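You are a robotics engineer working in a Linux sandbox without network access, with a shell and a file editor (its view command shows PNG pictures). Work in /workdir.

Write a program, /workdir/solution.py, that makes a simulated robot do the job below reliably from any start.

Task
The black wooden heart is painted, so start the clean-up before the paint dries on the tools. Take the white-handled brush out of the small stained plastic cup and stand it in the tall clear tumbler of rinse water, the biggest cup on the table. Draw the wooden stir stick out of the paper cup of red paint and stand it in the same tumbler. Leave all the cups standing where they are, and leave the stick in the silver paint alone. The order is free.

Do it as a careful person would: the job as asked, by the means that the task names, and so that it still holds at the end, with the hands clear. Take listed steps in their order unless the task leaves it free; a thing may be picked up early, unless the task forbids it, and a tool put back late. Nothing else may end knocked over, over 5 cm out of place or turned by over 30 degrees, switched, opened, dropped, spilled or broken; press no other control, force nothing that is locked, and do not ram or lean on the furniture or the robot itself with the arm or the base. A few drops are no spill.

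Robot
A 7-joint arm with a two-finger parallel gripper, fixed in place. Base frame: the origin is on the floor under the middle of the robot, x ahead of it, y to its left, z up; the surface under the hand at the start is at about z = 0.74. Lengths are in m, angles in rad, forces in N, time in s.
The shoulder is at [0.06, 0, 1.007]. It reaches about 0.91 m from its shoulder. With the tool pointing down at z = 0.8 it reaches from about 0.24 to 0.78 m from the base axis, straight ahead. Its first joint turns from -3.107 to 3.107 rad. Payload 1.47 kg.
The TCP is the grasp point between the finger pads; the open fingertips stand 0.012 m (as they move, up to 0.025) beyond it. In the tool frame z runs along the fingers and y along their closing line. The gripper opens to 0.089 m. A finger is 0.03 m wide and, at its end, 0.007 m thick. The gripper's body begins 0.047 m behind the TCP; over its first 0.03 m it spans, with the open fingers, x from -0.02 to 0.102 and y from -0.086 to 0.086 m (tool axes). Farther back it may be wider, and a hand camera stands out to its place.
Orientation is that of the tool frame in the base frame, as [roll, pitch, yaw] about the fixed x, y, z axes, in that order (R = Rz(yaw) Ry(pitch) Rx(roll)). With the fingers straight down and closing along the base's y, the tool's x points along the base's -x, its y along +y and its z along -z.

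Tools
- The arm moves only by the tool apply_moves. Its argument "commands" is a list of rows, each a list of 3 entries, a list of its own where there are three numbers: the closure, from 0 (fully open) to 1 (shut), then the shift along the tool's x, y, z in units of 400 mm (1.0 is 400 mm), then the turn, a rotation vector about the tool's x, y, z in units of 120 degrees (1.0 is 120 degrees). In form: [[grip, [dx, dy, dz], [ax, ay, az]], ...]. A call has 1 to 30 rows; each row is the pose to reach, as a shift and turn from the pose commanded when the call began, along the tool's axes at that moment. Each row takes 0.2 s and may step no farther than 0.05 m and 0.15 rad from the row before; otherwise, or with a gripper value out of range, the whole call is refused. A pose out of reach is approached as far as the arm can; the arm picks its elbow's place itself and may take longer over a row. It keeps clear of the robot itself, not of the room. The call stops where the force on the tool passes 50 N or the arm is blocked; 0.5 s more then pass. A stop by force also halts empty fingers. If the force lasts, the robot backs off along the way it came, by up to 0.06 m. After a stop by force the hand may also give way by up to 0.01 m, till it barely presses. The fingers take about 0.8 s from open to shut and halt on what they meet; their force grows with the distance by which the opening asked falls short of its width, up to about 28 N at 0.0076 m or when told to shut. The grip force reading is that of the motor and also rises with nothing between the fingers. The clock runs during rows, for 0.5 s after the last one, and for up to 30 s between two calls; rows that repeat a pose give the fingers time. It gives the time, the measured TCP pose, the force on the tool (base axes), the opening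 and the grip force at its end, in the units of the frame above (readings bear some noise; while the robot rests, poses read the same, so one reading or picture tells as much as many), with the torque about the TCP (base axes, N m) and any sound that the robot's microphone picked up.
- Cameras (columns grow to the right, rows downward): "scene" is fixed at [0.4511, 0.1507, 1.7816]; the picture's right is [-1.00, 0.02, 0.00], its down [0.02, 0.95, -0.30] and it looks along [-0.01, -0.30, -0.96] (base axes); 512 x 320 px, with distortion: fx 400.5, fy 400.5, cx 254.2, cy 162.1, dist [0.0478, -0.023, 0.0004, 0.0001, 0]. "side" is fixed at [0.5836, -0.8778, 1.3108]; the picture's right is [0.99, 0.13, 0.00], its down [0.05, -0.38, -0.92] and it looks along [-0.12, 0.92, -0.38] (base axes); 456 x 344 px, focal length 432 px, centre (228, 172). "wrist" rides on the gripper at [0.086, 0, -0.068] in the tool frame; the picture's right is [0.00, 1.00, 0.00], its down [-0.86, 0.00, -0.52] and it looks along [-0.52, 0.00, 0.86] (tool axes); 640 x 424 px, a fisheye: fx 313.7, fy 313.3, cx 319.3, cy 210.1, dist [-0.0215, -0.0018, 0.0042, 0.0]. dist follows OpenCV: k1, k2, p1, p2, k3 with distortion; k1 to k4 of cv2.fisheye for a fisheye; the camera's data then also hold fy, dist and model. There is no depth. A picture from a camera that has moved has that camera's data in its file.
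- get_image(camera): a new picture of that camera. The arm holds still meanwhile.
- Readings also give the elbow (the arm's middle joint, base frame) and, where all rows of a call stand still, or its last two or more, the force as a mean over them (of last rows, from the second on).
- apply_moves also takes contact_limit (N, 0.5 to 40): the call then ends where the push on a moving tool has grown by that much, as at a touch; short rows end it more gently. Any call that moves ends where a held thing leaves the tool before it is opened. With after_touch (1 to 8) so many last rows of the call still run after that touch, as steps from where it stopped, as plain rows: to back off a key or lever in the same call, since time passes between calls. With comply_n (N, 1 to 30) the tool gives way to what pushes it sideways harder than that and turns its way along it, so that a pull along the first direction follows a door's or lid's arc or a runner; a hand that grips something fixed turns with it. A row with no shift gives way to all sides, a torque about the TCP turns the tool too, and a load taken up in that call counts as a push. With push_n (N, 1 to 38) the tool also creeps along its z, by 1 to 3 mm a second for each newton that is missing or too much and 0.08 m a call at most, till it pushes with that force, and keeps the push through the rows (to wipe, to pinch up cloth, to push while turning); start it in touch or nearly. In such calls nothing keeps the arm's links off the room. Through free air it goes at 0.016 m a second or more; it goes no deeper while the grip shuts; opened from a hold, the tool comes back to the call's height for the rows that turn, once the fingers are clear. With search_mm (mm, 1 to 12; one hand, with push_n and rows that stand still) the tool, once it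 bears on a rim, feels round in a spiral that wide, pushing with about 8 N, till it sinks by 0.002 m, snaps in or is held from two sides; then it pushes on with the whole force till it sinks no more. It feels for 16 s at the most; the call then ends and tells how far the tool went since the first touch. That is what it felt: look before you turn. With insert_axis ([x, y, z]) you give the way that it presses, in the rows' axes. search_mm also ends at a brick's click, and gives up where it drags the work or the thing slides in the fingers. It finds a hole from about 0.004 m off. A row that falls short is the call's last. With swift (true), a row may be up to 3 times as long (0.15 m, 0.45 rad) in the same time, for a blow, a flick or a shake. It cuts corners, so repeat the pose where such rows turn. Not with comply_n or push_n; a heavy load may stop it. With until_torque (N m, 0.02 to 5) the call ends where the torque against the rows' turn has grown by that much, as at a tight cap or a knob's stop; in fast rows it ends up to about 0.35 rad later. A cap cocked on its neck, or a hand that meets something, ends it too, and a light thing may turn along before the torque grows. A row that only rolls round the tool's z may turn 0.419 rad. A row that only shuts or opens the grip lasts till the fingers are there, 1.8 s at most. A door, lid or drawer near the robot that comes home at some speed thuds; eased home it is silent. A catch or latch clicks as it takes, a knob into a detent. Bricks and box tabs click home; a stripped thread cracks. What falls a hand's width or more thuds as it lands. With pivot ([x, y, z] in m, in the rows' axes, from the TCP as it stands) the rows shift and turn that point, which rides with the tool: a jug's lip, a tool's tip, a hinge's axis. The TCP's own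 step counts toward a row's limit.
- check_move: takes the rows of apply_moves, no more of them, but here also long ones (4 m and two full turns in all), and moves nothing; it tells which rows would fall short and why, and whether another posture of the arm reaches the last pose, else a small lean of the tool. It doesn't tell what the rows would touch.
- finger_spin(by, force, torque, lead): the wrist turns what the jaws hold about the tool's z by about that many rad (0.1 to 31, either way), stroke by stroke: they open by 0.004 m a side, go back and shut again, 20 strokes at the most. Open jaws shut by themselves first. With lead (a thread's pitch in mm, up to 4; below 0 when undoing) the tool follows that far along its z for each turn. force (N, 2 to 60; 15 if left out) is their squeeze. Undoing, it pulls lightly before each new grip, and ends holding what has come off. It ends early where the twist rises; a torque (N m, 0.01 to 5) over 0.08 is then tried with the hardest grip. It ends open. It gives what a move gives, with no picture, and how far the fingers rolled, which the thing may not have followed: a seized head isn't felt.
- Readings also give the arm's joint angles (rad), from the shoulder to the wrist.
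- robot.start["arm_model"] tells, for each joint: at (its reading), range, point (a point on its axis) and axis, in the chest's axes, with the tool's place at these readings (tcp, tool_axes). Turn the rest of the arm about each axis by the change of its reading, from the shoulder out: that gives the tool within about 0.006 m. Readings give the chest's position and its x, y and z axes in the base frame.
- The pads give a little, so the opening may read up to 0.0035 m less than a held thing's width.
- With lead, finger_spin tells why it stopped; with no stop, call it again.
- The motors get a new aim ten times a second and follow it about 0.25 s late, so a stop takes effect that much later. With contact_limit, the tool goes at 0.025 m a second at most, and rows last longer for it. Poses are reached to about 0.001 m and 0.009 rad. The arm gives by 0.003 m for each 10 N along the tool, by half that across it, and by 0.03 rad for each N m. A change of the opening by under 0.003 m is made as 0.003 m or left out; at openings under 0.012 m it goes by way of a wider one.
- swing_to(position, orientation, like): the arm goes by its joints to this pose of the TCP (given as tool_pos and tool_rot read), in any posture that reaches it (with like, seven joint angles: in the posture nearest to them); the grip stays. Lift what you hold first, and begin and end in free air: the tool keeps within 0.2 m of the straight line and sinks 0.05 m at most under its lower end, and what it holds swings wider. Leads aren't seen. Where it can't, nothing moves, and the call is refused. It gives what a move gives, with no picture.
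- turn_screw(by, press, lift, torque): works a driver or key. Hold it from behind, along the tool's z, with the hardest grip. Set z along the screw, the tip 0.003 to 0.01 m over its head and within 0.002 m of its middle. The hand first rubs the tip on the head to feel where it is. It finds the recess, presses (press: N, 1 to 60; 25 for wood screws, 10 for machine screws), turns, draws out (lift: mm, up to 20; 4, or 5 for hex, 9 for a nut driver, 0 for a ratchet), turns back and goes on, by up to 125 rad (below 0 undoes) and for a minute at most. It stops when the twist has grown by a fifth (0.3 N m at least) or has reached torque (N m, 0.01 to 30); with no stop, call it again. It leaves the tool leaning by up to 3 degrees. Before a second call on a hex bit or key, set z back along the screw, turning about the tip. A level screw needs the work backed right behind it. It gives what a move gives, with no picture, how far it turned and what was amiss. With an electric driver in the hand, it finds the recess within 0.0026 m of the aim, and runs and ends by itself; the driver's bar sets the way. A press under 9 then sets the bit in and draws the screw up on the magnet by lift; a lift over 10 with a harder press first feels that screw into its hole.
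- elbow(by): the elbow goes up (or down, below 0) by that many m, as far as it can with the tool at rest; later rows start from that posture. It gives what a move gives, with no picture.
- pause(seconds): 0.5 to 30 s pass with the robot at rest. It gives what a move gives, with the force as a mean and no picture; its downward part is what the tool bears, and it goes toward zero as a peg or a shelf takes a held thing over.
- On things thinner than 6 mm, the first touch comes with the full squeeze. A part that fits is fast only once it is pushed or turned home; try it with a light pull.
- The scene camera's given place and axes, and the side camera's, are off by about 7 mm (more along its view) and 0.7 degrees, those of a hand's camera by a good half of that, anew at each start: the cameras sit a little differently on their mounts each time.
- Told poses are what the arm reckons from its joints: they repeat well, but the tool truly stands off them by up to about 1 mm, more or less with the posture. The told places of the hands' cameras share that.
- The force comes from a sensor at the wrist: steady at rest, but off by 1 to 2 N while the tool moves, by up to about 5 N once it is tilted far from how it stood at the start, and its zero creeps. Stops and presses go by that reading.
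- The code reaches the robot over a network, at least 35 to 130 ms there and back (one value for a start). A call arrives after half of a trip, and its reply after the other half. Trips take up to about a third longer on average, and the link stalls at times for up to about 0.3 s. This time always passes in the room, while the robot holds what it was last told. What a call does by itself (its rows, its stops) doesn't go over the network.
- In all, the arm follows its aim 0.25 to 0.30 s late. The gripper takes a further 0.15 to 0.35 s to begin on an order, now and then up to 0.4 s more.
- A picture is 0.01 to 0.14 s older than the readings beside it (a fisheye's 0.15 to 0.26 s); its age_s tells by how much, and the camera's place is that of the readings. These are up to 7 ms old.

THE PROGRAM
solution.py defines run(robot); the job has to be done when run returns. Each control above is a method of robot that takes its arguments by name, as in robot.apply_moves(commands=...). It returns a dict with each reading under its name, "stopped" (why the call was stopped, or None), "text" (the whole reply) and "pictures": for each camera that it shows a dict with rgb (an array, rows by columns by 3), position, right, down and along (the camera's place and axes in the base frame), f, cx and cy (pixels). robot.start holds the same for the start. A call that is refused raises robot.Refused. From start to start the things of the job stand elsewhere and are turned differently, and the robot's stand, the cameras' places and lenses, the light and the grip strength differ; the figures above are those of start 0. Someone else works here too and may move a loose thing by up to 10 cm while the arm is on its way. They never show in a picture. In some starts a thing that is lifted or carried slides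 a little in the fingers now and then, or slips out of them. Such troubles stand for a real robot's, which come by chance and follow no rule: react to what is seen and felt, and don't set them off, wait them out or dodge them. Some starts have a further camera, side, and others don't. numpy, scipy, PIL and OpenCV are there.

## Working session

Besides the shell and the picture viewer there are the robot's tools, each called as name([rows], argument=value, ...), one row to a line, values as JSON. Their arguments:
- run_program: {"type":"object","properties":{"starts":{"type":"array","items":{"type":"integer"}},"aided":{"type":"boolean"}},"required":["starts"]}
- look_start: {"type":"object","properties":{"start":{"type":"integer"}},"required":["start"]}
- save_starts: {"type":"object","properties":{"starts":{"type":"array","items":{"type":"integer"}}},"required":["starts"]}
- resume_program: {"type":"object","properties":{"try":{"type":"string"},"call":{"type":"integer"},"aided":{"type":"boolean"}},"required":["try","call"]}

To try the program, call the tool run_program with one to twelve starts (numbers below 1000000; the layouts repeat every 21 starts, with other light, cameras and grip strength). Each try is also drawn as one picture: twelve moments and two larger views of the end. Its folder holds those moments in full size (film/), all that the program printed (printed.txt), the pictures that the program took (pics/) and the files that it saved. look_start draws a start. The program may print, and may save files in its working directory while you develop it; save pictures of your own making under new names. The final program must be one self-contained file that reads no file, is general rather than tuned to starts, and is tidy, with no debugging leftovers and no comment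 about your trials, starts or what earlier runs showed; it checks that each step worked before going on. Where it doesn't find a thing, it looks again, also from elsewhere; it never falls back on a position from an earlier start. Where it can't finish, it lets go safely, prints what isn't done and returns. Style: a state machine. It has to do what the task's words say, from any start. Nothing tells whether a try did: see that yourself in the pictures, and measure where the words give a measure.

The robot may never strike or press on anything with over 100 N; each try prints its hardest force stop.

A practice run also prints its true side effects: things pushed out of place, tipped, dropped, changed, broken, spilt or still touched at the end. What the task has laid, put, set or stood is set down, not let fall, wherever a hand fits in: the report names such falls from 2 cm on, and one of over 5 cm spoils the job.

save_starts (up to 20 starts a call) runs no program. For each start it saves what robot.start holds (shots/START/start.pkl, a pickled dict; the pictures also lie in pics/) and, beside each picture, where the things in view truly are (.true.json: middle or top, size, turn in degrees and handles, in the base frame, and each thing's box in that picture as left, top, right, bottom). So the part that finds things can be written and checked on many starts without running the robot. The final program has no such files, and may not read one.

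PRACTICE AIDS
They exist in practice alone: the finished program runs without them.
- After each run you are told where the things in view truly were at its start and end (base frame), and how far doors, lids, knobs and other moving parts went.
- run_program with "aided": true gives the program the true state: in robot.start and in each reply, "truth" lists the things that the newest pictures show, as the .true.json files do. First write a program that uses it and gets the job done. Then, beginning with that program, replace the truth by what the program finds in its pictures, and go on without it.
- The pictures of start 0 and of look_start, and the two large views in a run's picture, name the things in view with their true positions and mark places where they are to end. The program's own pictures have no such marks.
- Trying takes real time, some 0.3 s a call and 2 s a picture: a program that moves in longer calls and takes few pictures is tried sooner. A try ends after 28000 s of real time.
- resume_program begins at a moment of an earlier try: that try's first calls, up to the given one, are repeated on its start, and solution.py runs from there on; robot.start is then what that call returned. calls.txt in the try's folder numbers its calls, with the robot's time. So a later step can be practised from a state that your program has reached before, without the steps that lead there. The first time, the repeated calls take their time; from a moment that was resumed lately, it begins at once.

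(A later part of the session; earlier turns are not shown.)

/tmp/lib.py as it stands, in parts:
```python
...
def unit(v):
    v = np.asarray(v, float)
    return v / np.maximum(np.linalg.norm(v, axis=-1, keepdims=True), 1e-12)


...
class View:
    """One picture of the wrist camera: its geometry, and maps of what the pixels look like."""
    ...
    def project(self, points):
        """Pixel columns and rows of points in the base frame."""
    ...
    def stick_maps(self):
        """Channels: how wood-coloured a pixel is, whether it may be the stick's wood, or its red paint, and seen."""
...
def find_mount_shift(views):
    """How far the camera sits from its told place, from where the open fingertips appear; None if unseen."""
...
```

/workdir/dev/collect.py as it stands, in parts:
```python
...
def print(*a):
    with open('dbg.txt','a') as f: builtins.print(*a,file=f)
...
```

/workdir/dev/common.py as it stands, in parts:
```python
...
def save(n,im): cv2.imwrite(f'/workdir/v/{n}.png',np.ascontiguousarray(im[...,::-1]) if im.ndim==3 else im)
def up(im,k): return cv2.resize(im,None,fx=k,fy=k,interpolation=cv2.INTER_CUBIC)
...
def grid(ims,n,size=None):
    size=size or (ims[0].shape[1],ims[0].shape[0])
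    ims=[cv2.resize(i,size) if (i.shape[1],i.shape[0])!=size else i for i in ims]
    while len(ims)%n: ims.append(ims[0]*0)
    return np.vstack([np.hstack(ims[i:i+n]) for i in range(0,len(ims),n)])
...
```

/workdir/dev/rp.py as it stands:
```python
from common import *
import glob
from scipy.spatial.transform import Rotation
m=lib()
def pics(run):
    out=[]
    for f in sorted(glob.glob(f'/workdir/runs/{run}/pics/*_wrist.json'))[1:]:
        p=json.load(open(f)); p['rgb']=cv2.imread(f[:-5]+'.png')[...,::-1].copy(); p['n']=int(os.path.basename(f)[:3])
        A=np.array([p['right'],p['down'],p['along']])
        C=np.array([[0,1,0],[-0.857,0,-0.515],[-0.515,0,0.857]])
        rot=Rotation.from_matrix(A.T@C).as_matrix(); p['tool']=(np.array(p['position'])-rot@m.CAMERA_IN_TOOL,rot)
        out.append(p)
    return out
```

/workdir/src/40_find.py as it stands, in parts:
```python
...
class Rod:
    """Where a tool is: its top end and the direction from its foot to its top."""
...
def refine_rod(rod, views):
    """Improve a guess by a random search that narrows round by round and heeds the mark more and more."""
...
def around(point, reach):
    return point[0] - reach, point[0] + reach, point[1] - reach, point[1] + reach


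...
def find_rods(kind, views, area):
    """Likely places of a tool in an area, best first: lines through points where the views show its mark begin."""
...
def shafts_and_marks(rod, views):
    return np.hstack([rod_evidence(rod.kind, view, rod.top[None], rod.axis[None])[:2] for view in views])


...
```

run_program(starts=[130,141,142,143,144,145,146,147,148,149,150,151])

```text
start 130: the program ran to its end; ended at 127 s after 87 calls; force stops 0; side effects: none; picture: runs/025_start130/film.png
truly, at the start (base frame, m): art brush middle [0.822, -0.067, 0.814], turned 179.0 degrees; rinse cup middle [0.229, -0.063, 0.795], turned 163.0 degrees; red stir stick middle [0.577, -0.154, 0.791], turned -20.0 degrees; pearl paint flip lid middle [0.557, -0.298, 0.836], turned to -0.0 degrees (shut 0.0, open 150.0); red paint tube middle [0.623, -0.04, 0.83], turned 173.0 degrees; pearl paint cap middle [0.557, -0.298, 0.824], turned -5.0 degrees; red paint cup middle [0.585, -0.139, 0.768], turned -6.0 degrees; gold paint flip lid middle [0.532, -0.354, 0.836], turned to -0.0 degrees (shut 0.0, open 150.0); gold paint cap middle [0.532, -0.354, 0.824], turned -1.0 degrees; texture paste tube middle [0.68, -0.011, 0.837], turned 169.0 degrees; pearl paint bottle middle [0.557, -0.298, 0.784], turned -5.0 degrees; gold paint cup middle [0.647, -0.158, 0.768], turned -10.0 degrees; tube cap middle [0.623, -0.04, 0.751], turned 173.0 degrees; gold paint bottle middle [0.532, -0.354, 0.784], turned -1.0 degrees
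truly, at the end (base frame, m): art brush middle [0.247, -0.08, 0.819], turned -52.0 degrees; rinse cup middle [0.229, -0.063, 0.795], turned 163.0 degrees; red stir stick middle [0.225, -0.066, 0.79], turned -28.0 degrees; pearl paint flip lid middle [0.557, -0.298, 0.836], turned to -0.0 degrees (shut 0.0, open 150.0); pearl paint cap middle [0.557, -0.298, 0.824], turned -5.0 degrees; gold paint flip lid middle [0.532, -0.354, 0.836], turned to -0.0 degrees (shut 0.0, open 150.0); gold paint cap middle [0.532, -0.354, 0.824], turned -1.0 degrees; red paint cup middle [0.585, -0.138, 0.768], turned -6.0 degrees; red paint tube middle [0.623, -0.04, 0.83], turned 173.0 degrees
truly, parts that move: pearl paint flip lid turns from 0 (shut) to 150 (open) degrees: -0 at the start, -0 to -0 on the way, -0 at the end; gold paint flip lid turns from 0 (shut) to 150 (open) degrees: -0 at the start, -0 to -0 on the way, -0 at the end
The stir stick stands in the tumbler.
The brush stands in the tumbler.

start 141: the program ran to its end; ended at 118 s after 72 calls; force stops 0; side effects: none; picture: runs/025_start141/film.png
truly, at the start (base frame, m): art brush middle [0.872, -0.067, 0.814], turned 179.0 degrees; rinse cup middle [0.424, -0.132, 0.795], turned 4.0 degrees; red stir stick middle [0.627, -0.154, 0.791], turned -20.0 degrees; pearl paint flip lid middle [0.607, -0.298, 0.836], turned to -0.0 degrees (shut 0.0, open 150.0); gold paint flip lid middle [0.582, -0.354, 0.836], turned to -0.0 degrees (shut 0.0, open 150.0); gold paint cap middle [0.582, -0.354, 0.824], turned -1.0 degrees; pearl paint cap middle [0.607, -0.298, 0.824], turned -5.0 degrees; gold paint bottle middle [0.582, -0.354, 0.784], turned -1.0 degrees; pearl paint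 bottle middle [0.607, -0.298, 0.784], turned -5.0 degrees
truly, at the end (base frame, m): art brush middle [0.4, -0.144, 0.82], turned -169.0 degrees; rinse cup middle [0.424, -0.132, 0.795], turned 4.0 degrees; red stir stick middle [0.423, -0.135, 0.79], turned -40.0 degrees; pearl paint flip lid middle [0.607, -0.298, 0.836], turned to -0.0 degrees (shut 0.0, open 150.0); pearl paint cap middle [0.607, -0.298, 0.824], turned -5.0 degrees; gold paint flip lid middle [0.582, -0.354, 0.836], turned to -0.0 degrees (shut 0.0, open 150.0); gold paint cap middle [0.582, -0.354, 0.824], turned -1.0 degrees; pearl paint bottle middle [0.607, -0.298, 0.784], turned -5.0 degrees; red paint cup middle [0.635, -0.139, 0.768], turned -6.0 degrees; gold paint bottle middle [0.582, -0.354, 0.784], turned -1.0 degrees; red paint tube middle [0.673, -0.04, 0.83], turned 173.0 degrees; gold paint cup middle [0.697, -0.158, 0.768], turned -10.0 degrees; tube cap middle [0.673, -0.04, 0.751], turned 173.0 degrees; texture paste tube middle [0.73, -0.011, 0.837], turned 169.0 degrees
truly, parts that move: pearl paint flip lid turns from 0 (shut) to 150 (open) degrees: -0 at the start, -0 to -0 on the way, -0 at the end; gold paint flip lid turns from 0 (shut) to 150 (open) degrees: -0 at the start, -0 to -0 on the way, -0 at the end
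The stir stick stands in the tumbler.
The brush stands in the tumbler.

start 142: the program ran to its end; ended at 121 s after 72 calls; force stops 0; side effects: none; picture: runs/025_start142/film.png
truly, at the start (base frame, m): art brush middle [0.822, -0.117, 0.814], turned 179.0 degrees; rinse cup middle [0.321, -0.151, 0.795], turned -2.0 degrees; red stir stick middle [0.577, -0.204, 0.791], turned -20.0 degrees; red paint tube middle [0.623, -0.09, 0.83], turned 173.0 degrees; texture paste tube middle [0.68, -0.061, 0.837], turned 169.0 degrees; red paint cup middle [0.585, -0.189, 0.768], turned -6.0 degrees; tube cap middle [0.623, -0.09, 0.751], turned 173.0 degrees; pearl paint flip lid middle [0.557, -0.348, 0.836], turned to -0.0 degrees (shut 0.0, open 150.0); pearl paint cap middle [0.557, -0.348, 0.824], turned -5.0 degrees; gold paint cup middle [0.647, -0.208, 0.768], turned -10.0 degrees; tube cap middle [0.68, -0.061, 0.754], turned 169.0 degrees; gold paint flip lid middle [0.532, -0.404, 0.836], turned to -0.0 degrees (shut 0.0, open 150.0); pearl paint bottle middle [0.557, -0.348, 0.784], turned -5.0 degrees; gold paint cap middle [0.532, -0.404, 0.824], turned -1.0 degrees
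truly, at the end (base frame, m): art brush middle [0.342, -0.168, 0.82], turned -82.0 degrees; rinse cup middle [0.321, -0.151, 0.795], turned -2.0 degrees; red stir stick middle [0.318, -0.15, 0.791], turned 3.0 degrees; red paint tube middle [0.623, -0.09, 0.83], turned 173.0 degrees; red paint cup middle [0.586, -0.189, 0.768], turned -6.0 degrees; pearl paint flip lid middle [0.557, -0.348, 0.836], turned to -0.0 degrees (shut 0.0, open 150.0); pearl paint cap middle [0.557, -0.348, 0.824], turned -5.0 degrees; gold paint flip lid middle [0.532, -0.404, 0.836], turned to -0.0 degrees (shut 0.0, open 150.0); tube cap middle [0.623, -0.09, 0.751], turned 173.0 degrees; gold paint cap middle [0.532, -0.404, 0.824], turned -1.0 degrees; texture paste tube middle [0.68, -0.061, 0.837], turned 169.0 degrees; pearl paint bottle middle [0.557, -0.348, 0.784], turned -5.0 degrees; gold paint cup middle [0.647, -0.208, 0.768], turned -10.0 degrees
truly, parts that move: pearl paint flip lid turns from 0 (shut) to 150 (open) degrees: -0 at the start, -0 to -0 on the way, -0 at the end; gold paint flip lid turns from 0 (shut) to 150 (open) degrees: -0 at the start, -0 to -0 on the way, -0 at the end
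The stir stick stands in the tumbler.
The brush stands in the tumbler.

start 143: the program ran to its end; ended at 121 s after 75 calls; force stops 0; side effects: none; picture: runs/025_start143/film.png
truly, at the start (base frame, m): art brush middle [0.822, -0.117, 0.814], turned 179.0 degrees; rinse cup middle [0.408, -0.625, 0.795], turned -163.0 degrees; red stir stick middle [0.577, -0.204, 0.791], turned -20.0 degrees; red paint tube middle [0.623, -0.09, 0.83], turned 173.0 degrees; texture paste tube middle [0.68, -0.061, 0.837], turned 169.0 degrees; red paint cup middle [0.585, -0.189, 0.768], turned -6.0 degrees
truly, at the end (base frame, m): art brush middle [0.398, -0.617, 0.813], turned 155.0 degrees; rinse cup middle [0.408, -0.625, 0.795], turned -163.0 degrees; red stir stick middle [0.411, -0.618, 0.791], turned 43.0 degrees; gold paint flip lid middle [0.532, -0.404, 0.836], turned to -0.0 degrees (shut 0.0, open 150.0); gold paint cap middle [0.532, -0.404, 0.824], turned -1.0 degrees; gold paint bottle middle [0.532, -0.404, 0.784], turned -1.0 degrees; pearl paint flip lid middle [0.557, -0.348, 0.836], turned to -0.0 degrees (shut 0.0, open 150.0); pearl paint cap middle [0.557, -0.348, 0.824], turned -5.0 degrees; pearl paint bottle middle [0.557, -0.348, 0.784], turned -5.0 degrees; portion cup middle [0.691, -0.549, 0.766], turned 157.0 degrees; craft brush middle [0.448, -0.878, 0.744], turned 180.0 degrees; portion cup middle [0.694, -0.421, 0.766], turned 161.0 degrees; painted heart middle [0.747, -0.507, 0.795], turned -90.0 degrees
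truly, parts that move: pearl paint flip lid turns from 0 (shut) to 150 (open) degrees: -0 at the start, -0 to -0 on the way, -0 at the end; gold paint flip lid turns from 0 (shut) to 150 (open) degrees: -0 at the start, -0 to -0 on the way, -0 at the end
The stir stick stands in the tumbler.
The brush stands in the tumbler.

start 144: the program ran to its end; ended at 119 s after 72 calls; force stops 0; side effects: none; picture: runs/025_start144/film.png
truly, at the start (base frame, m): art brush middle [0.822, -0.117, 0.814], turned 179.0 degrees; rinse cup middle [0.421, -0.148, 0.795], turned -138.0 degrees; red stir stick middle [0.577, -0.204, 0.791], turned -20.0 degrees; gold paint flip lid middle [0.532, -0.404, 0.836], turned to -0.0 degrees (shut 0.0, open 150.0); pearl paint flip lid middle [0.557, -0.348, 0.836], turned to -0.0 degrees (shut 0.0, open 150.0); gold paint cap middle [0.532, -0.404, 0.824], turned -1.0 degrees; pearl paint cap middle [0.557, -0.348, 0.824], turned -5.0 degrees; gold paint bottle middle [0.532, -0.404, 0.784], turned -1.0 degrees; pearl paint bottle middle [0.557, -0.348, 0.784], turned -5.0 degrees; red paint cup middle [0.585, -0.189, 0.768], turned -6.0 degrees
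truly, at the end (base frame, m): art brush middle [0.411, -0.163, 0.814], turned 161.0 degrees; rinse cup middle [0.421, -0.148, 0.795], turned -138.0 degrees; red stir stick middle [0.425, -0.152, 0.791], turned -22.0 degrees; red paint tube middle [0.623, -0.09, 0.83], turned 173.0 degrees; red paint cup middle [0.585, -0.188, 0.768], turned -5.0 degrees; texture paste tube middle [0.68, -0.061, 0.837], turned 169.0 degrees; pearl paint flip lid middle [0.557, -0.348, 0.836], turned to -0.0 degrees (shut 0.0, open 150.0); pearl paint cap middle [0.557, -0.348, 0.824], turned -5.0 degrees; tube cap middle [0.623, -0.09, 0.751], turned 173.0 degrees; gold paint cup middle [0.647, -0.208, 0.768], turned -10.0 degrees; gold paint flip lid middle [0.532, -0.404, 0.836], turned to -0.0 degrees (shut 0.0, open 150.0); pearl paint bottle middle [0.557, -0.348, 0.784], turned -5.0 degrees; gold paint cap middle [0.532, -0.404, 0.824], turned -1.0 degrees; tube cap middle [0.68, -0.061, 0.754], turned 169.0 degrees; silver stir stick middle [0.732, -0.146, 0.791], turned 87.0 degrees; silver paint cup middle [0.714, -0.145, 0.768], turned -14.0 degrees
truly, parts that move: gold paint flip lid turns from 0 (shut) to 150 (open) degrees: -0 at the start, -0 to -0 on the way, -0 at the end; pearl paint flip lid turns from 0 (shut) to 150 (open) degrees: -0 at the start, -0 to -0 on the way, -0 at the end
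The stir stick stands in the tumbler.
The brush stands in the tumbler.

start 145: the program ran to its end; ended at 125 s after 72 calls; force stops 0; side effects: none; picture: runs/025_start145/film.png
truly, at the start (base frame, m): art brush middle [0.822, -0.117, 0.814], turned 179.0 degrees; rinse cup middle [0.417, -0.539, 0.795], turned 153.0 degrees; red stir stick middle [0.577, -0.204, 0.791], turned -20.0 degrees; red paint tube middle [0.623, -0.09, 0.83], turned 173.0 degrees; texture paste tube middle [0.68, -0.061, 0.837], turned 169.0 degrees; tube cap middle [0.623, -0.09, 0.751], turned 173.0 degrees; red paint cup middle [0.585, -0.189, 0.768], turned -6.0 degrees
truly, at the end (base frame, m): art brush middle [0.421, -0.563, 0.819], turned 128.0 degrees; rinse cup middle [0.417, -0.539, 0.795], turned 153.0 degrees; red stir stick middle [0.415, -0.542, 0.791], turned 12.0 degrees; gold paint flip lid middle [0.532, -0.404, 0.836], turned to -0.0 degrees (shut 0.0, open 150.0); gold paint cap middle [0.532, -0.404, 0.824], turned -1.0 degrees; pearl paint flip lid middle [0.557, -0.348, 0.836], turned to -0.0 degrees (shut 0.0, open 150.0); pearl paint cap middle [0.557, -0.348, 0.824], turned -5.0 degrees; gold paint bottle middle [0.532, -0.404, 0.784], turned -1.0 degrees; pearl paint bottle middle [0.557, -0.348, 0.784], turned -5.0 degrees; portion cup middle [0.694, -0.421, 0.766], turned 161.0 degrees; portion cup middle [0.691, -0.549, 0.766], turned 157.0 degrees; red paint cup middle [0.585, -0.189, 0.768], turned -6.0 degrees
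truly, parts that move: pearl paint flip lid turns from 0 (shut) to 150 (open) degrees: -0 at the start, -0 to -0 on the way, -0 at the end; gold paint flip lid turns from 0 (shut) to 150 (open) degrees: -0 at the start, -0 to -0 on the way, -0 at the end
The stir stick stands in the tumbler.
The brush stands in the tumbler.

start 146: the program ran to its end; ended at 114 s after 72 calls; force stops 0; side effects: none; picture: runs/025_start146/film.png
truly, at the start (base frame, m): art brush middle [0.822, -0.017, 0.814], turned 179.0 degrees; rinse cup middle [0.296, -0.009, 0.795], turned 76.0 degrees; red stir stick middle [0.577, -0.104, 0.791], turned -20.0 degrees; pearl paint flip lid middle [0.557, -0.248, 0.836], turned to -0.0 degrees (shut 0.0, open 150.0); pearl paint cap middle [0.557, -0.248, 0.824], turned -5.0 degrees; gold paint flip lid middle [0.532, -0.304, 0.836], turned to -0.0 degrees (shut 0.0, open 150.0)
truly, at the end (base frame, m): art brush middle [0.304, -0.031, 0.819], turned -79.0 degrees; rinse cup middle [0.296, -0.009, 0.795], turned 76.0 degrees; red stir stick middle [0.293, -0.011, 0.79], turned -21.0 degrees; red paint tube middle [0.623, 0.01, 0.83], turned 173.0 degrees; red paint cup middle [0.585, -0.089, 0.768], turned -5.0 degrees
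truly, parts that move: pearl paint flip lid turns from 0 (shut) to 150 (open) degrees: -0 at the start, -0 to -0 on the way, -0 at the end; gold paint flip lid turns from 0 (shut) to 150 (open) degrees: -0 at the start, -0 to -0 on the way, -0 at the end
The stir stick stands in the tumbler.
The brush stands in the tumbler.

start 147: the program ran to its end; ended at 119 s after 72 calls; force stops 0; side effects: none; picture: runs/025_start147/film.png
truly, at the start (base frame, m): art brush middle [0.822, -0.067, 0.814], turned 179.0 degrees; rinse cup middle [0.346, -0.113, 0.795], turned -153.0 degrees; red stir stick middle [0.577, -0.154, 0.791], turned -20.0 degrees; pearl paint flip lid middle [0.557, -0.298, 0.836], turned to -0.0 degrees (shut 0.0, open 150.0); pearl paint cap middle [0.557, -0.298, 0.824], turned -5.0 degrees; gold paint flip lid middle [0.532, -0.354, 0.836], turned to -0.0 degrees (shut 0.0, open 150.0); red paint tube middle [0.623, -0.04, 0.83], turned 173.0 degrees; gold paint cap middle [0.532, -0.354, 0.824], turned -1.0 degrees; red paint cup middle [0.585, -0.139, 0.768], turned -6.0 degrees; pearl paint bottle middle [0.557, -0.298, 0.784], turned -5.0 degrees; texture paste tube middle [0.68, -0.011, 0.837], turned 169.0 degrees; gold paint bottle middle [0.532, -0.354, 0.784], turned -1.0 degrees; gold paint cup middle [0.647, -0.158, 0.768], turned -10.0 degrees
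truly, at the end (base frame, m): art brush middle [0.344, -0.086, 0.821], turned -109.0 degrees; rinse cup middle [0.346, -0.113, 0.795], turned -153.0 degrees; red stir stick middle [0.345, -0.116, 0.79], turned -45.0 degrees; pearl paint flip lid middle [0.557, -0.298, 0.836], turned to -0.0 degrees (shut 0.0, open 150.0); pearl paint cap middle [0.557, -0.298, 0.824], turned -5.0 degrees; gold paint flip lid middle [0.532, -0.354, 0.836], turned to -0.0 degrees (shut 0.0, open 150.0); gold paint cap middle [0.532, -0.354, 0.824], turned -1.0 degrees; red paint cup middle [0.585, -0.138, 0.768], turned -5.0 degrees; pearl paint bottle middle [0.557, -0.298, 0.784], turned -5.0 degrees; red paint tube middle [0.623, -0.04, 0.83], turned 173.0 degrees; gold paint bottle middle [0.532, -0.354, 0.784], turned -1.0 degrees
truly, parts that move: pearl paint flip lid turns from 0 (shut) to 150 (open) degrees: -0 at the start, -0 to -0 on the way, -0 at the end; gold paint flip lid turns from 0 (shut) to 150 (open) degrees: -0 at the start, -0 to -0 on the way, -0 at the end
The stir stick stands in the tumbler.
The brush stands in the tumbler.

start 148: the program ran to its end; ended at 131 s after 79 calls; force stops 0; side effects: none; picture: runs/025_start148/film.png
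truly, at the start (base frame, m): art brush middle [0.822, -0.117, 0.814], turned 179.0 degrees; rinse cup middle [0.309, -0.179, 0.795], turned -164.0 degrees; red stir stick middle [0.577, -0.204, 0.791], turned -20.0 degrees; red paint tube middle [0.623, -0.09, 0.83], turned 173.0 degrees; pearl paint flip lid middle [0.557, -0.348, 0.836], turned to -0.0 degrees (shut 0.0, open 150.0); pearl paint cap middle [0.557, -0.348, 0.824], turned -5.0 degrees; red paint cup middle [0.585, -0.189, 0.768], turned -6.0 degrees; gold paint flip lid middle [0.532, -0.404, 0.836], turned to -0.0 degrees (shut 0.0, open 150.0); texture paste tube middle [0.68, -0.061, 0.837], turned 169.0 degrees; gold paint cap middle [0.532, -0.404, 0.824], turned -1.0 degrees
truly, at the end (base frame, m): art brush middle [0.328, -0.199, 0.821], turned 98.0 degrees; rinse cup middle [0.309, -0.179, 0.795], turned -164.0 degrees; red stir stick middle [0.306, -0.179, 0.79], turned -78.0 degrees; red paint tube middle [0.623, -0.09, 0.83], turned 173.0 degrees; red paint cup middle [0.585, -0.189, 0.768], turned -6.0 degrees; pearl paint flip lid middle [0.557, -0.348, 0.836], turned to -0.0 degrees (shut 0.0, open 150.0); pearl paint cap middle [0.557, -0.348, 0.824], turned -5.0 degrees; gold paint flip lid middle [0.532, -0.404, 0.836], turned to -0.0 degrees (shut 0.0, open 150.0); tube cap middle [0.623, -0.09, 0.751], turned 173.0 degrees; gold paint cap middle [0.532, -0.404, 0.824], turned -1.0 degrees; pearl paint bottle middle [0.557, -0.348, 0.784], turned -5.0 degrees; texture paste tube middle [0.68, -0.061, 0.837], turned 169.0 degrees
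truly, parts that move: pearl paint flip lid turns from 0 (shut) to 150 (open) degrees: -0 at the start, -0 to -0 on the way, -0 at the end; gold paint flip lid turns from 0 (shut) to 150 (open) degrees: -0 at the start, -0 to -0 on the way, -0 at the end
The stir stick stands in the tumbler.
The brush stands in the tumbler.

start 149: the program ran to its end; ended at 123 s after 78 calls; force stops 0; side effects: none; picture: runs/025_start149/film.png
truly, at the start (base frame, m): art brush middle [0.872, -0.067, 0.814], turned 179.0 degrees; rinse cup middle [0.294, -0.139, 0.795], turned 117.0 degrees; red stir stick middle [0.627, -0.154, 0.791], turned -20.0 degrees; red paint tube middle [0.673, -0.04, 0.83], turned 173.0 degrees; texture paste tube middle [0.73, -0.011, 0.837], turned 169.0 degrees
truly, at the end (base frame, m): art brush middle [0.293, -0.11, 0.822], turned -118.0 degrees; rinse cup middle [0.294, -0.139, 0.795], turned 117.0 degrees; red stir stick middle [0.293, -0.146, 0.791], turned 166.0 degrees; pearl paint flip lid middle [0.607, -0.298, 0.836], turned to -0.0 degrees (shut 0.0, open 150.0); pearl paint cap middle [0.607, -0.298, 0.824], turned -5.0 degrees; gold paint flip lid middle [0.582, -0.354, 0.836], turned to -0.0 degrees (shut 0.0, open 150.0)
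truly, parts that move: pearl paint flip lid turns from 0 (shut) to 150 (open) degrees: -0 at the start, -0 to -0 on the way, -0 at the end; gold paint flip lid turns from 0 (shut) to 150 (open) degrees: -0 at the start, -0 to -0 on the way, -0 at the end
The stir stick stands in the tumbler.
The brush stands in the tumbler.

start 150: the program ran to its end; ended at 122 s after 74 calls; force stops 0; side effects: none; picture: runs/025_start150/film.png
truly, at the start (base frame, m): art brush middle [0.822, -0.067, 0.814], turned 179.0 degrees; rinse cup middle [0.315, -0.122, 0.795], turned -78.0 degrees; red stir stick middle [0.577, -0.154, 0.791], turned -20.0 degrees; red paint tube middle [0.623, -0.04, 0.83], turned 173.0 degrees; texture paste tube middle [0.68, -0.011, 0.837], turned 169.0 degrees; red paint cup middle [0.585, -0.139, 0.768], turned -6.0 degrees; pearl paint flip lid middle [0.557, -0.298, 0.836], turned to -0.0 degrees (shut 0.0, open 150.0); pearl paint cap middle [0.557, -0.298, 0.824], turned -5.0 degrees; tube cap middle [0.623, -0.04, 0.751], turned 173.0 degrees; gold paint cup middle [0.647, -0.158, 0.768], turned -10.0 degrees; gold paint flip lid middle [0.532, -0.354, 0.836], turned to -0.0 degrees (shut 0.0, open 150.0); gold paint cap middle [0.532, -0.354, 0.824], turned -1.0 degrees; pearl paint bottle middle [0.557, -0.298, 0.784], turned -5.0 degrees; tube cap middle [0.68, -0.011, 0.754], turned 169.0 degrees
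truly, at the end (base frame, m): art brush middle [0.325, -0.13, 0.813], turned -127.0 degrees; rinse cup middle [0.315, -0.122, 0.795], turned -78.0 degrees; red stir stick middle [0.312, -0.123, 0.79], turned -83.0 degrees; pearl paint flip lid middle [0.557, -0.298, 0.836], turned to -0.0 degrees (shut 0.0, open 150.0); pearl paint cap middle [0.557, -0.298, 0.824], turned -5.0 degrees; red paint tube middle [0.623, -0.04, 0.83], turned 173.0 degrees; red paint cup middle [0.585, -0.139, 0.768], turned -6.0 degrees; gold paint flip lid middle [0.532, -0.354, 0.836], turned to -0.0 degrees (shut 0.0, open 150.0); gold paint cap middle [0.532, -0.354, 0.824], turned -1.0 degrees; pearl paint bottle middle [0.557, -0.298, 0.784], turned -5.0 degrees; gold paint bottle middle [0.532, -0.354, 0.784], turned -1.0 degrees; tube cap middle [0.623, -0.04, 0.751], turned 173.0 degrees
truly, parts that move: pearl paint flip lid turns from 0 (shut) to 150 (open) degrees: -0 at the start, -0 to -0 on the way, -0 at the end; gold paint flip lid turns from 0 (shut) to 150 (open) degrees: -0 at the start, -0 to -0 on the way, -0 at the end
The stir stick stands in the tumbler.
The brush stands in the tumbler.

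start 151: the program ran to its end; ended at 245 s after 137 calls; force stops 0; side effects: none; picture: runs/025_start151/film.png
truly, at the start (base frame, m): art brush middle [0.822, -0.067, 0.814], turned 179.0 degrees; rinse cup middle [0.229, -0.063, 0.795], turned 163.0 degrees; red stir stick middle [0.577, -0.154, 0.791], turned -20.0 degrees; gold paint flip lid middle [0.532, -0.354, 0.836], turned to -0.0 degrees (shut 0.0, open 150.0); gold paint cap middle [0.532, -0.354, 0.824], turned -1.0 degrees; pearl paint flip lid middle [0.557, -0.298, 0.836], turned to -0.0 degrees (shut 0.0, open 150.0)
truly, at the end (base frame, m): art brush middle [0.237, -0.039, 0.82], turned -82.0 degrees; rinse cup middle [0.229, -0.063, 0.795], turned 163.0 degrees; red stir stick middle [0.257, -0.18, 0.745], turned -164.0 degrees; pearl paint flip lid middle [0.557, -0.298, 0.836], turned to -0.0 degrees (shut 0.0, open 150.0); pearl paint cap middle [0.557, -0.298, 0.824], turned -5.0 degrees; gold paint flip lid middle [0.532, -0.354, 0.836], turned to -0.0 degrees (shut 0.0, open 150.0); gold paint cap middle [0.532, -0.354, 0.824], turned -1.0 degrees
truly, parts that move: gold paint flip lid turns from 0 (shut) to 150 (open) degrees: -0 at the start, -0 to -0 on the way, -0 at the end; pearl paint flip lid turns from 0 (shut) to 150 (open) degrees: -0 at the start, -0 to -0 on the way, -0 at the end; alcohol sprayer trigger turns from 0 (shut) to 20 (open) degrees: -0 at the start, -0 to -0 on the way, -0 at the end
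The stir stick slipped out of the fingers; looking for it.
Leaving the stir stick: it is out of reach.
NOT DONE: the stir stick is not seen standing in the tumbler.
The brush stands in the tumbler.
```

```bash
cd /workdir/dev && cat ../runs/025_start151/calls.txt | awk '{printf "%s:%s:%s ", $1,$2,substr($4,1,5)}'; echo; python3 -c "
from rp import *
P=pics('025_start151')
for p in P: print(p['n'],p['tool'][0],p['tool'][1][:,2])
ims=[]
for p in P:
    im=p['rgb'].copy(); cv2.putText(im,str(p['n']),(10,40),0,1.3,(255,255,0),3); ims.append(im)
save('f1',grid(ims[4:34],6,(320,212)))
"
```

```text
1:3.1:swing 2:3.1:get_i 3:5.1:swing 4:5.1:get_i 5:6.5:swing 6:6.5:get_i 7:8.0:swing 8:8.1:get_i 9:19.0:swing 10:19.1:get_i 11:20.5:swing 12:20.6:get_i 13:22.6:swing 14:22.7:get_i 15:24.5:swing 16:24.6:get_i 17:28.6:swing 18:28.7:check 19:30.2:apply 20:31.6:apply 21:31.7:get_i 22:32.5:apply 23:34.1:apply 24:35.6:apply 25:37.6:apply 26:39.4:apply 27:40.3:check 28:42.0:apply 29:44.0:apply 30:46.6:swing 31:46.7:get_i 32:48.3:swing 33:48.4:get_i 34:50.0:swing 35:50.1:get_i 36:53.3:swing 37:53.3:get_i 38:55.4:swing 39:55.5:get_i 40:56.8:swing 41:56.9:get_i 42:58.5:swing 43:58.6:get_i 44:67.8:swing 45:67.9:get_i 46:70.1:swing 47:70.2:get_i 48:72.0:swing 49:72.0:get_i 50:88.0:swing 51:88.1:get_i 52:89.6:swing 53:89.7:get_i 54:91.1:swing 55:91.1:get_i 56:115.4:swing 57:115.5:get_i 58:117.0:swing 59:117.0:get_i 60:119.4:swing 61:119.4:get_i 62:121.5:swing 63:121.5:get_i 64:124.7:swing 65:124.8:get_i 66:126.8:swing 67:126.8:get_i 68:128.9:swing 69:128.9:get_i 70:130.5:swing 71:130.5:get_i 72:140.0:swing 73:140.1:get_i 74:142.3:swing 75:142.4:get_i 76:144.9:swing 77:145.0:get_i 78:159.3:swing 79:159.4:get_i 80:161.7:swing 81:161.8:get_i 82:163.9:swing 83:164.0:get_i 84:187.3:swing 85:187.4:get_i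 86:189.0:swing 87:189.1:get_i 88:192.2:swing 89:192.2:get_i 90:193.9:swing 91:193.9:get_i 92:197.9:swing 93:198.0:get_i 94:199.8:swing 95:199.8:get_i 96:205.9:swing 97:206.0:check 98:207.8:apply 99:209.1:apply 100:209.2:get_i 101:210.0:apply 102:211.7:apply 103:213.3:apply 104:215.2:apply 105:217.2:apply 106:218.3:check 107:221.8:apply 108:221.9:get_i 109:223.6:apply 110:223.7:get_i 111:228.8:apply 112:231.0:apply 113:231.1:get_i 114:232.8:apply 115:234.5:apply 116:235.7:apply 117:237.5:apply 118:239.1:swing 119:239.2:get_i 120:240.7:swing 121:240.7:get_i 122:242.5:swing 123:244.8:swing 124:244.9:get_i 
2 [0.3658 0.001  1.1141] [ 0.3704 -0.001  -0.9289]
5 [0.674  0.1194 1.1095] [ 0.4384  0.0767 -0.8955]
7 [ 0.6688 -0.18    1.1107] [ 0.415  -0.1102 -0.9031]
9 [ 0.3765 -0.3163  1.1105] [ 0.3278 -0.2744 -0.904 ]
13 [ 0.2412 -0.0812  1.0444] [ 0.08   -0.049  -0.9956]
15 [ 0.2442 -0.0146  1.041 ] [ 0.1426 -0.1814 -0.973 ]
18 [ 0.4906 -0.1156  1.0245] [ 0.4904 -0.0627 -0.8692]
20 [ 0.6027 -0.1575  1.044 ] [ 0.0802 -0.0232 -0.9965]
26 [ 0.5559 -0.1932  0.8686] [ 0.1961  0.38   -0.904 ]
40 [ 0.2408 -0.0778  1.0441] [ 0.0521 -0.056  -0.9971]
42 [0.2274 0.0032 1.0409] [ 0.1777 -0.2286 -0.9572]
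45 [ 0.2288 -0.0681  1.0403] [ 0.104  -0.0937 -0.9901]
48 [0.3668 0.0008 1.1143] [ 0.3662 -0.0034 -0.9305]
50 [0.674  0.1191 1.1098] [ 0.4409  0.0805 -0.8939]
52 [ 0.6683 -0.1799  1.1111] [ 0.4171 -0.1102 -0.9021]
55 [ 0.3764 -0.3164  1.111 ] [ 0.3287 -0.2761 -0.9032]
58 [ 0.5725 -0.3999  1.108 ] [ 0.3935 -0.2753 -0.8772]
60 [ 0.2447 -0.5203  1.11  ] [ 0.1914 -0.4018 -0.8955]
64 [ 0.2646 -0.2242  1.1191] [ 0.04   -0.3033 -0.9521]
67 [0.2781 0.194  1.1193] [ 0.2407  0.1682 -0.9559]
69 [0.2764 0.4789 1.1112] [ 0.2125  0.3702 -0.9043]
71 [0.5774 0.3581 1.1075] [ 0.4068  0.2542 -0.8774]
74 [ 0.2401 -0.0148  1.0411] [ 0.1405 -0.1767 -0.9742]
77 [ 0.2375 -0.0814  1.0439] [ 0.0769 -0.0431 -0.9961]
79 [ 0.5055 -0.1063  1.0133] [ 0.5821 -0.1715 -0.7948]
81 [ 0.6027 -0.1978  1.0378] [ 0.2395  0.1329 -0.9618]
84 [ 0.3664 -0.0002  1.1143] [ 0.3731  0.0027 -0.9278]
86 [0.6752 0.1201 1.1101] [ 0.4374  0.0788 -0.8958]
89 [ 0.6689 -0.1762  1.1102] [ 0.414  -0.1045 -0.9042]
91 [ 0.377  -0.3143  1.1108] [ 0.3334 -0.2753 -0.9017]
94 [ 0.5712 -0.4001  1.1082] [ 0.3982 -0.2786 -0.874 ]
96 [ 0.2437 -0.5202  1.11  ] [ 0.1921 -0.4051 -0.8939]
100 [ 0.2641 -0.2243  1.1188] [ 0.0382 -0.301  -0.9528]
103 [0.2765 0.1938 1.1191] [ 0.2414  0.1672 -0.9559]
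105 [0.2766 0.4779 1.1111] [ 0.2121  0.3702 -0.9044]
107 [0.5744 0.3615 1.1087] [ 0.4115  0.26   -0.8735]
110 [ 0.241  -0.0171  1.0405] [ 0.1355 -0.1779 -0.9747]
113 [ 0.2373 -0.0833  1.044 ] [ 0.0734 -0.0482 -0.9961]
115 [ 0.7151 -0.4681  1.0255] [ 0.5373 -0.3695 -0.7581]
117 [ 0.7359 -0.4369  1.0118] [ 0.5689 -0.4063 -0.715 ]
120 [ 0.7185 -0.0554  1.0209] [ 0.552  -0.1351 -0.8228]
122 [ 0.7802 -0.0778  1.0272] [ 0.3254  0.0328 -0.945 ]
128 [ 0.805  -0.0269  0.9124] [ 0.3673 -0.2347 -0.9   ]
137 [ 0.2677 -0.108   1.0866] [-0.1564  0.0958 -0.983 ]
139 [ 0.2424 -0.06    1.0061] [-0.2544  0.2879 -0.9233]
142 [ 0.2411 -0.0598  0.8883] [-0.2593  0.2823 -0.9236]
149 [ 0.2528 -0.0539  1.0442] [ 0.0743 -0.0723 -0.9946]
151 [0.2276 0.0055 1.0419] [ 0.1823 -0.2516 -0.9505]
158 [ 0.238  -0.1081  1.0505] [-0.046   0.0029 -0.9989]
```

View /workdir/v/f1.png

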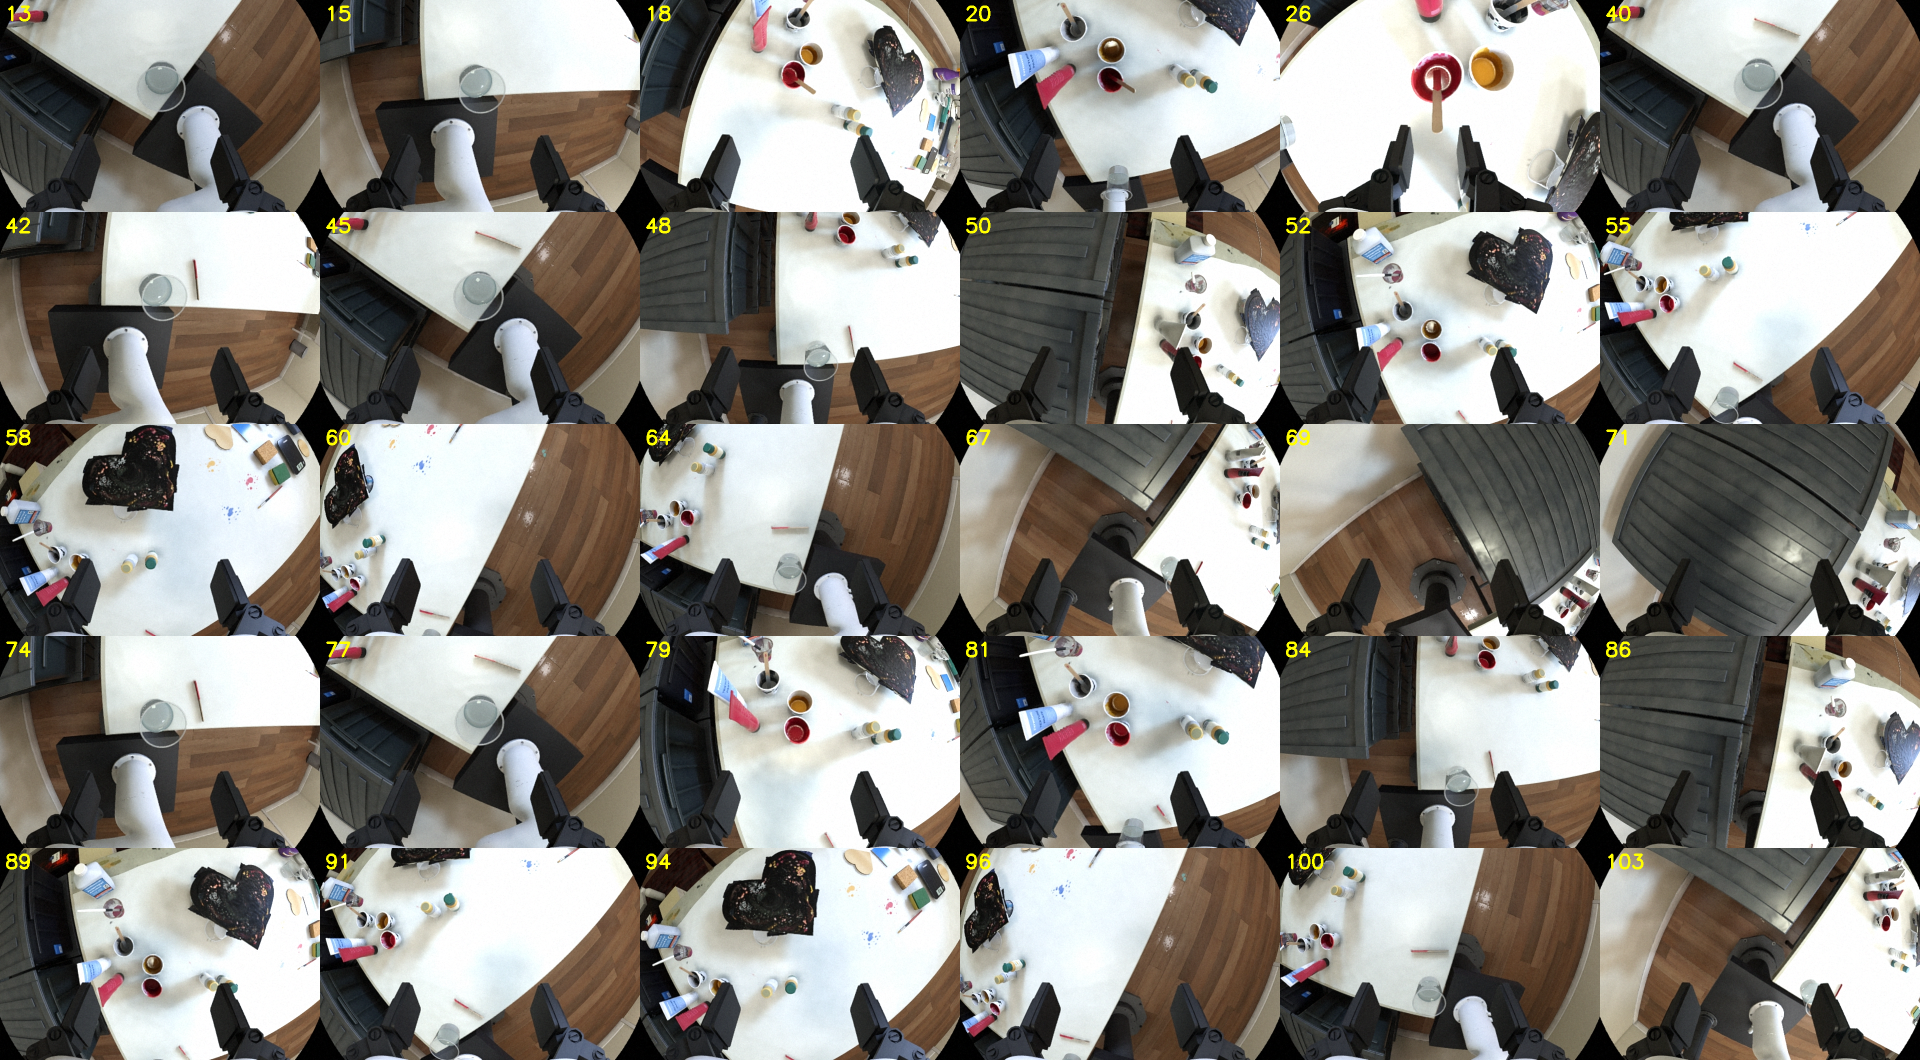

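View /workdir/runs/025_start151/film.png

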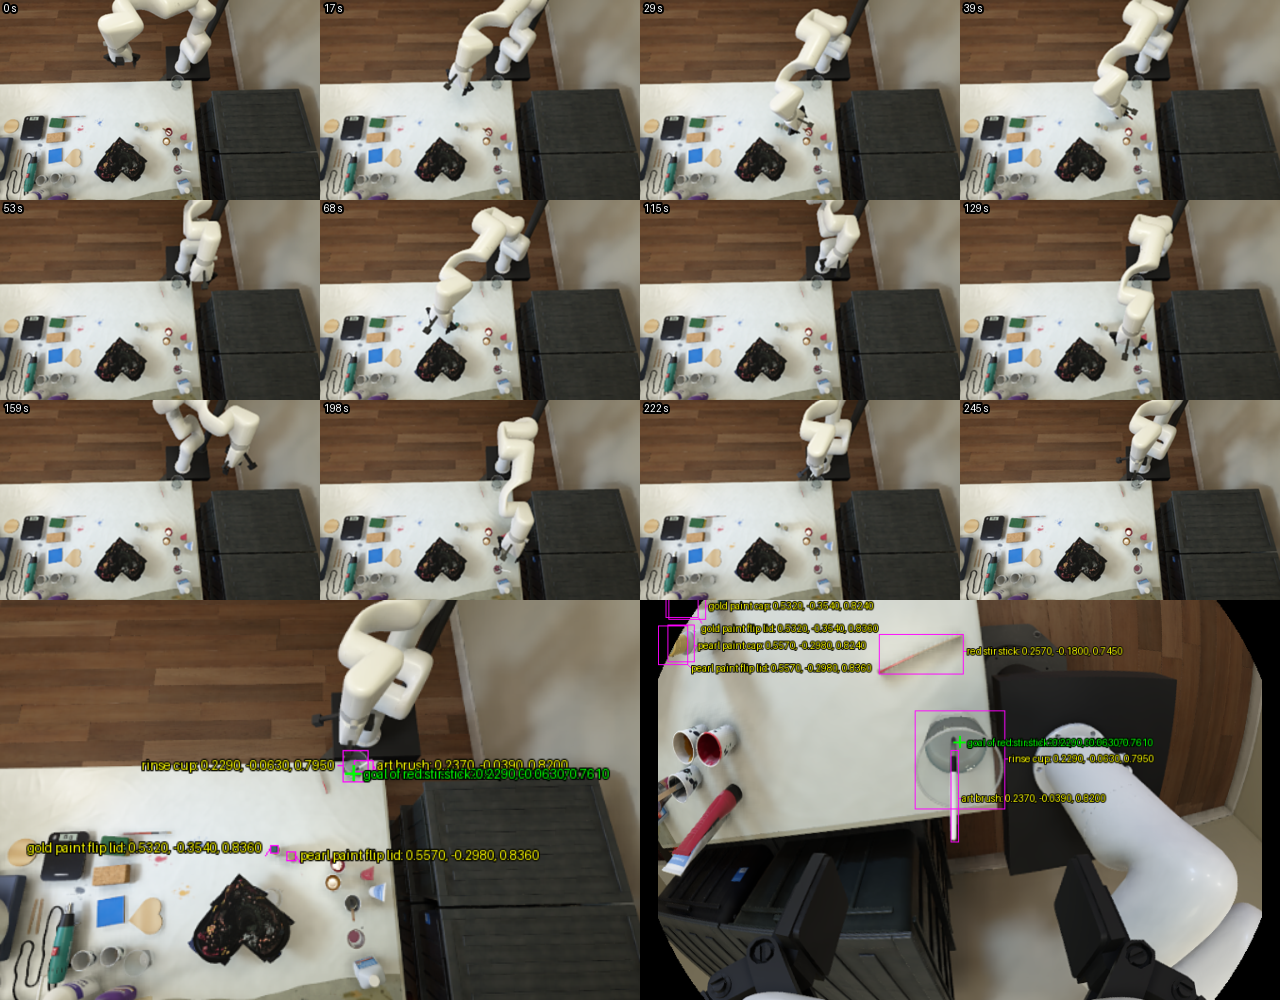

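```bash
cd /workdir/dev && cat slip.py slip2.py; cat > t22.py <<'EOF'
from rp import *
P={p['n']:p for p in pics('025_start151')}
V=lambda n,o=0.0889,s=np.zeros(3): m.View(P[n],*P[n]['tool'],o,s)
sh=m.find_mount_shift([V(n) for n in (2,5,7,9)]); print(sh)
tr=np.array([0.257,-0.18,0.745])
for ns,area in [((40,42,45),m.WORKSPACE),((48,50,52,55),m.WORKSPACE),((48,50,52,55,58,60,64),m.WORKSPACE),((48,50,52,55,58,60,64,67,69,71),m.WORKSPACE),((115,117),m.around((0.95,-0.6),0.2))]:
    vs=[V(n,s=sh) for n in ns]; print(ns)
    for r in m.find_rods(m.STICK,vs,area)[:4]: print('  ',round(r.score,2),r.middle,r.axis.round(2))
    g=m.refine_rod(m.Rod(m.STICK,tr+0.057*m.unit([-0.96,-0.27,0]),m.unit([-0.96,-0.27,0])),vs); print('  true',round(g.score,2),g.middle,g.axis.round(2),m.shafts_and_marks(g,vs).round(2).tolist())
ims=[]
for n in (40,42,45,48,55,64):
    v=V(n,s=sh); c,w=[int(x) for x in v.project(tr)]
    w=min(w,370);w=max(w,50)
    ims+=[up(v.picture['rgb'][w-50:w+50,c-60:c+60],2.5),up((v.stick_maps[w-50:w+50,c-60:c+60,[2,1,0]]*(255,255,500)).clip(0,255).astype(np.uint8),2.5)]
save('f2',np.vstack([grid(ims,6),cv2.resize(np.hstack([P[115]['rgb'],P[117]['rgb']]),(1800,596))]))
EOF
python3 t22.py
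```

```text
DONE=set()
def HOOK(s,n,spy):
    a=s.arm; seed=int(spy.start['pictures']['wrist']['rgb'].astype(int).sum())%100003
    rng=np.random.default_rng(seed); kind=(STICK,BRUSH)[rng.integers(2)]; f=rng.choice([0.0,0.3,0.5,0.7,0.85]); low=rng.random()<0.5
    if n=='carry' and s.kind is kind and not DONE:
        DONE.add(1); dbg('HOOK slip',kind.name,f,low)
        p=at_height(a.pos+(s.tumbler-a.pos)*f,a.pos[2])
        if f==0: p=s.pick.drawn+(0.02 if low else 0.06)*UP
        a.move([(p,a.rot)]); a.set_opening(0.025); a.set_opening(0)
        t=spy.get_image(camera='scene'); dbg(spy.T[NAMES[kind]])
DONE=set()
def HOOK(s,n,spy):
    a=s.arm; seed=int(spy.start['pictures']['wrist']['rgb'].astype(int).sum())%100003
    rng=np.random.default_rng(seed); kind=STICK; f=rng.choice([0.3,0.5,0.6,0.7]); low=rng.random()<0.5
    if n=='carry' and s.kind is kind and not DONE:
        DONE.add(1); dbg('HOOK slip',kind.name,f,low)
        p=at_height(a.pos+(s.tumbler-a.pos)*f,a.pos[2])
        if f==0: p=s.pick.drawn+(0.02 if low else 0.06)*UP
        a.move([(p,a.rot)]); a.set_opening(0.025); a.set_opening(0)
        t=spy.get_image(camera='scene'); dbg(spy.T[NAMES[kind]])
[-0.0028  0.0037  0.0057]
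(40, 42, 45)
   0.26 [ 0.2616 -0.1776  0.7363] [-0.97 -0.26 -0.  ]
   0.14 [0.6656 0.0975 0.7767] [-0.84 -0.32  0.44]
   0.14 [0.6823 0.1071 0.7629] [-0.84 -0.32  0.44]
   0.13 [0.3368 0.1711 0.7495] [ 0.22  0.98 -0.03]
  true 0.26 [ 0.2616 -0.1776  0.7362] [-0.97 -0.26  0.01] [[0.33, 0.54, 0.37], [0.32, 0.85, 0.2]]
(48, 50, 52, 55)
   0.32 [ 0.6196 -0.1465  0.7965] [ 0.86 -0.45 -0.25]
   0.32 [ 0.9886 -0.0174  0.8442] [-0.38  0.38  0.84]
   0.27 [ 0.6216 -0.1417  0.7821] [0.95 0.31 0.02]
   0.2 [0.9766 0.1447 0.7651] [-0.97  0.02  0.23]
  true 0.08 [ 0.2675 -0.1762  0.7424] [-0.95 -0.3   0.06] [[0.0, 0.0, 0.0, 0.29], [0.11, 0.0, 0.0, 0.86]]
(48, 50, 52, 55, 58, 60, 64)
   0.34 [ 0.6217 -0.1419  0.7912] [ 0.91  0.32 -0.26]
   0.28 [ 0.8539 -0.5167  0.7978] [-0.35  0.72  0.6 ]
   0.27 [ 0.854  -0.5224  0.7991] [-0.22  0.97  0.12]
   0.27 [ 0.6248 -0.1402  0.7883] [ 0.21 -0.8   0.56]
  true 0.29 [ 0.2643 -0.176   0.7384] [-0.95 -0.3   0.1 ] [[0.0, 0.0, 0.0, 0.27, 0.0, 0.2, 0.38], [0.46, 0.0, 0.0, 0.91, 0.0, 0.97, 0.6]]
(48, 50, 52, 55, 58, 60, 64, 67, 69, 71)
   0.32 [ 0.6232 -0.1468  0.7756] [0.58 0.57 0.58]
   0.29 [ 0.6183 -0.1445  0.8037] [0.85 0.18 0.5 ]
   0.28 [ 0.8539 -0.5167  0.7978] [-0.35  0.72  0.6 ]
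   0.28 [ 1.0043 -0.0279  0.8414] [-0.02 -0.45  0.89]
  true 0.29 [ 0.2643 -0.176   0.7384] [-0.95 -0.3   0.1 ] [[0.0, 0.0, 0.0, 0.27, 0.0, 0.2, 0.38, 0.0, 0.0, 0.0], [0.46, 0.0, 0.0, 0.91, 0.0, 0.97, 0.6, 0.21, 0.0, 0.0]]
(115, 117)
   0.37 [ 0.8568 -0.5227  0.794 ] [-0.35  0.68  0.64]
   0.33 [ 0.7913 -0.5682  0.7967] [-0.51  0.66  0.54]
   0.32 [ 0.8532 -0.5242  0.8017] [-0.14  0.99  0.06]
   0.3 [ 0.7974 -0.5695  0.7801] [-0.72  0.54  0.44]
  true 0.0 [ 0.2589 -0.1808  0.7481] [-0.97 -0.24 -0.03] [[0.0, 0.0], [0.0, 0.0]]
```

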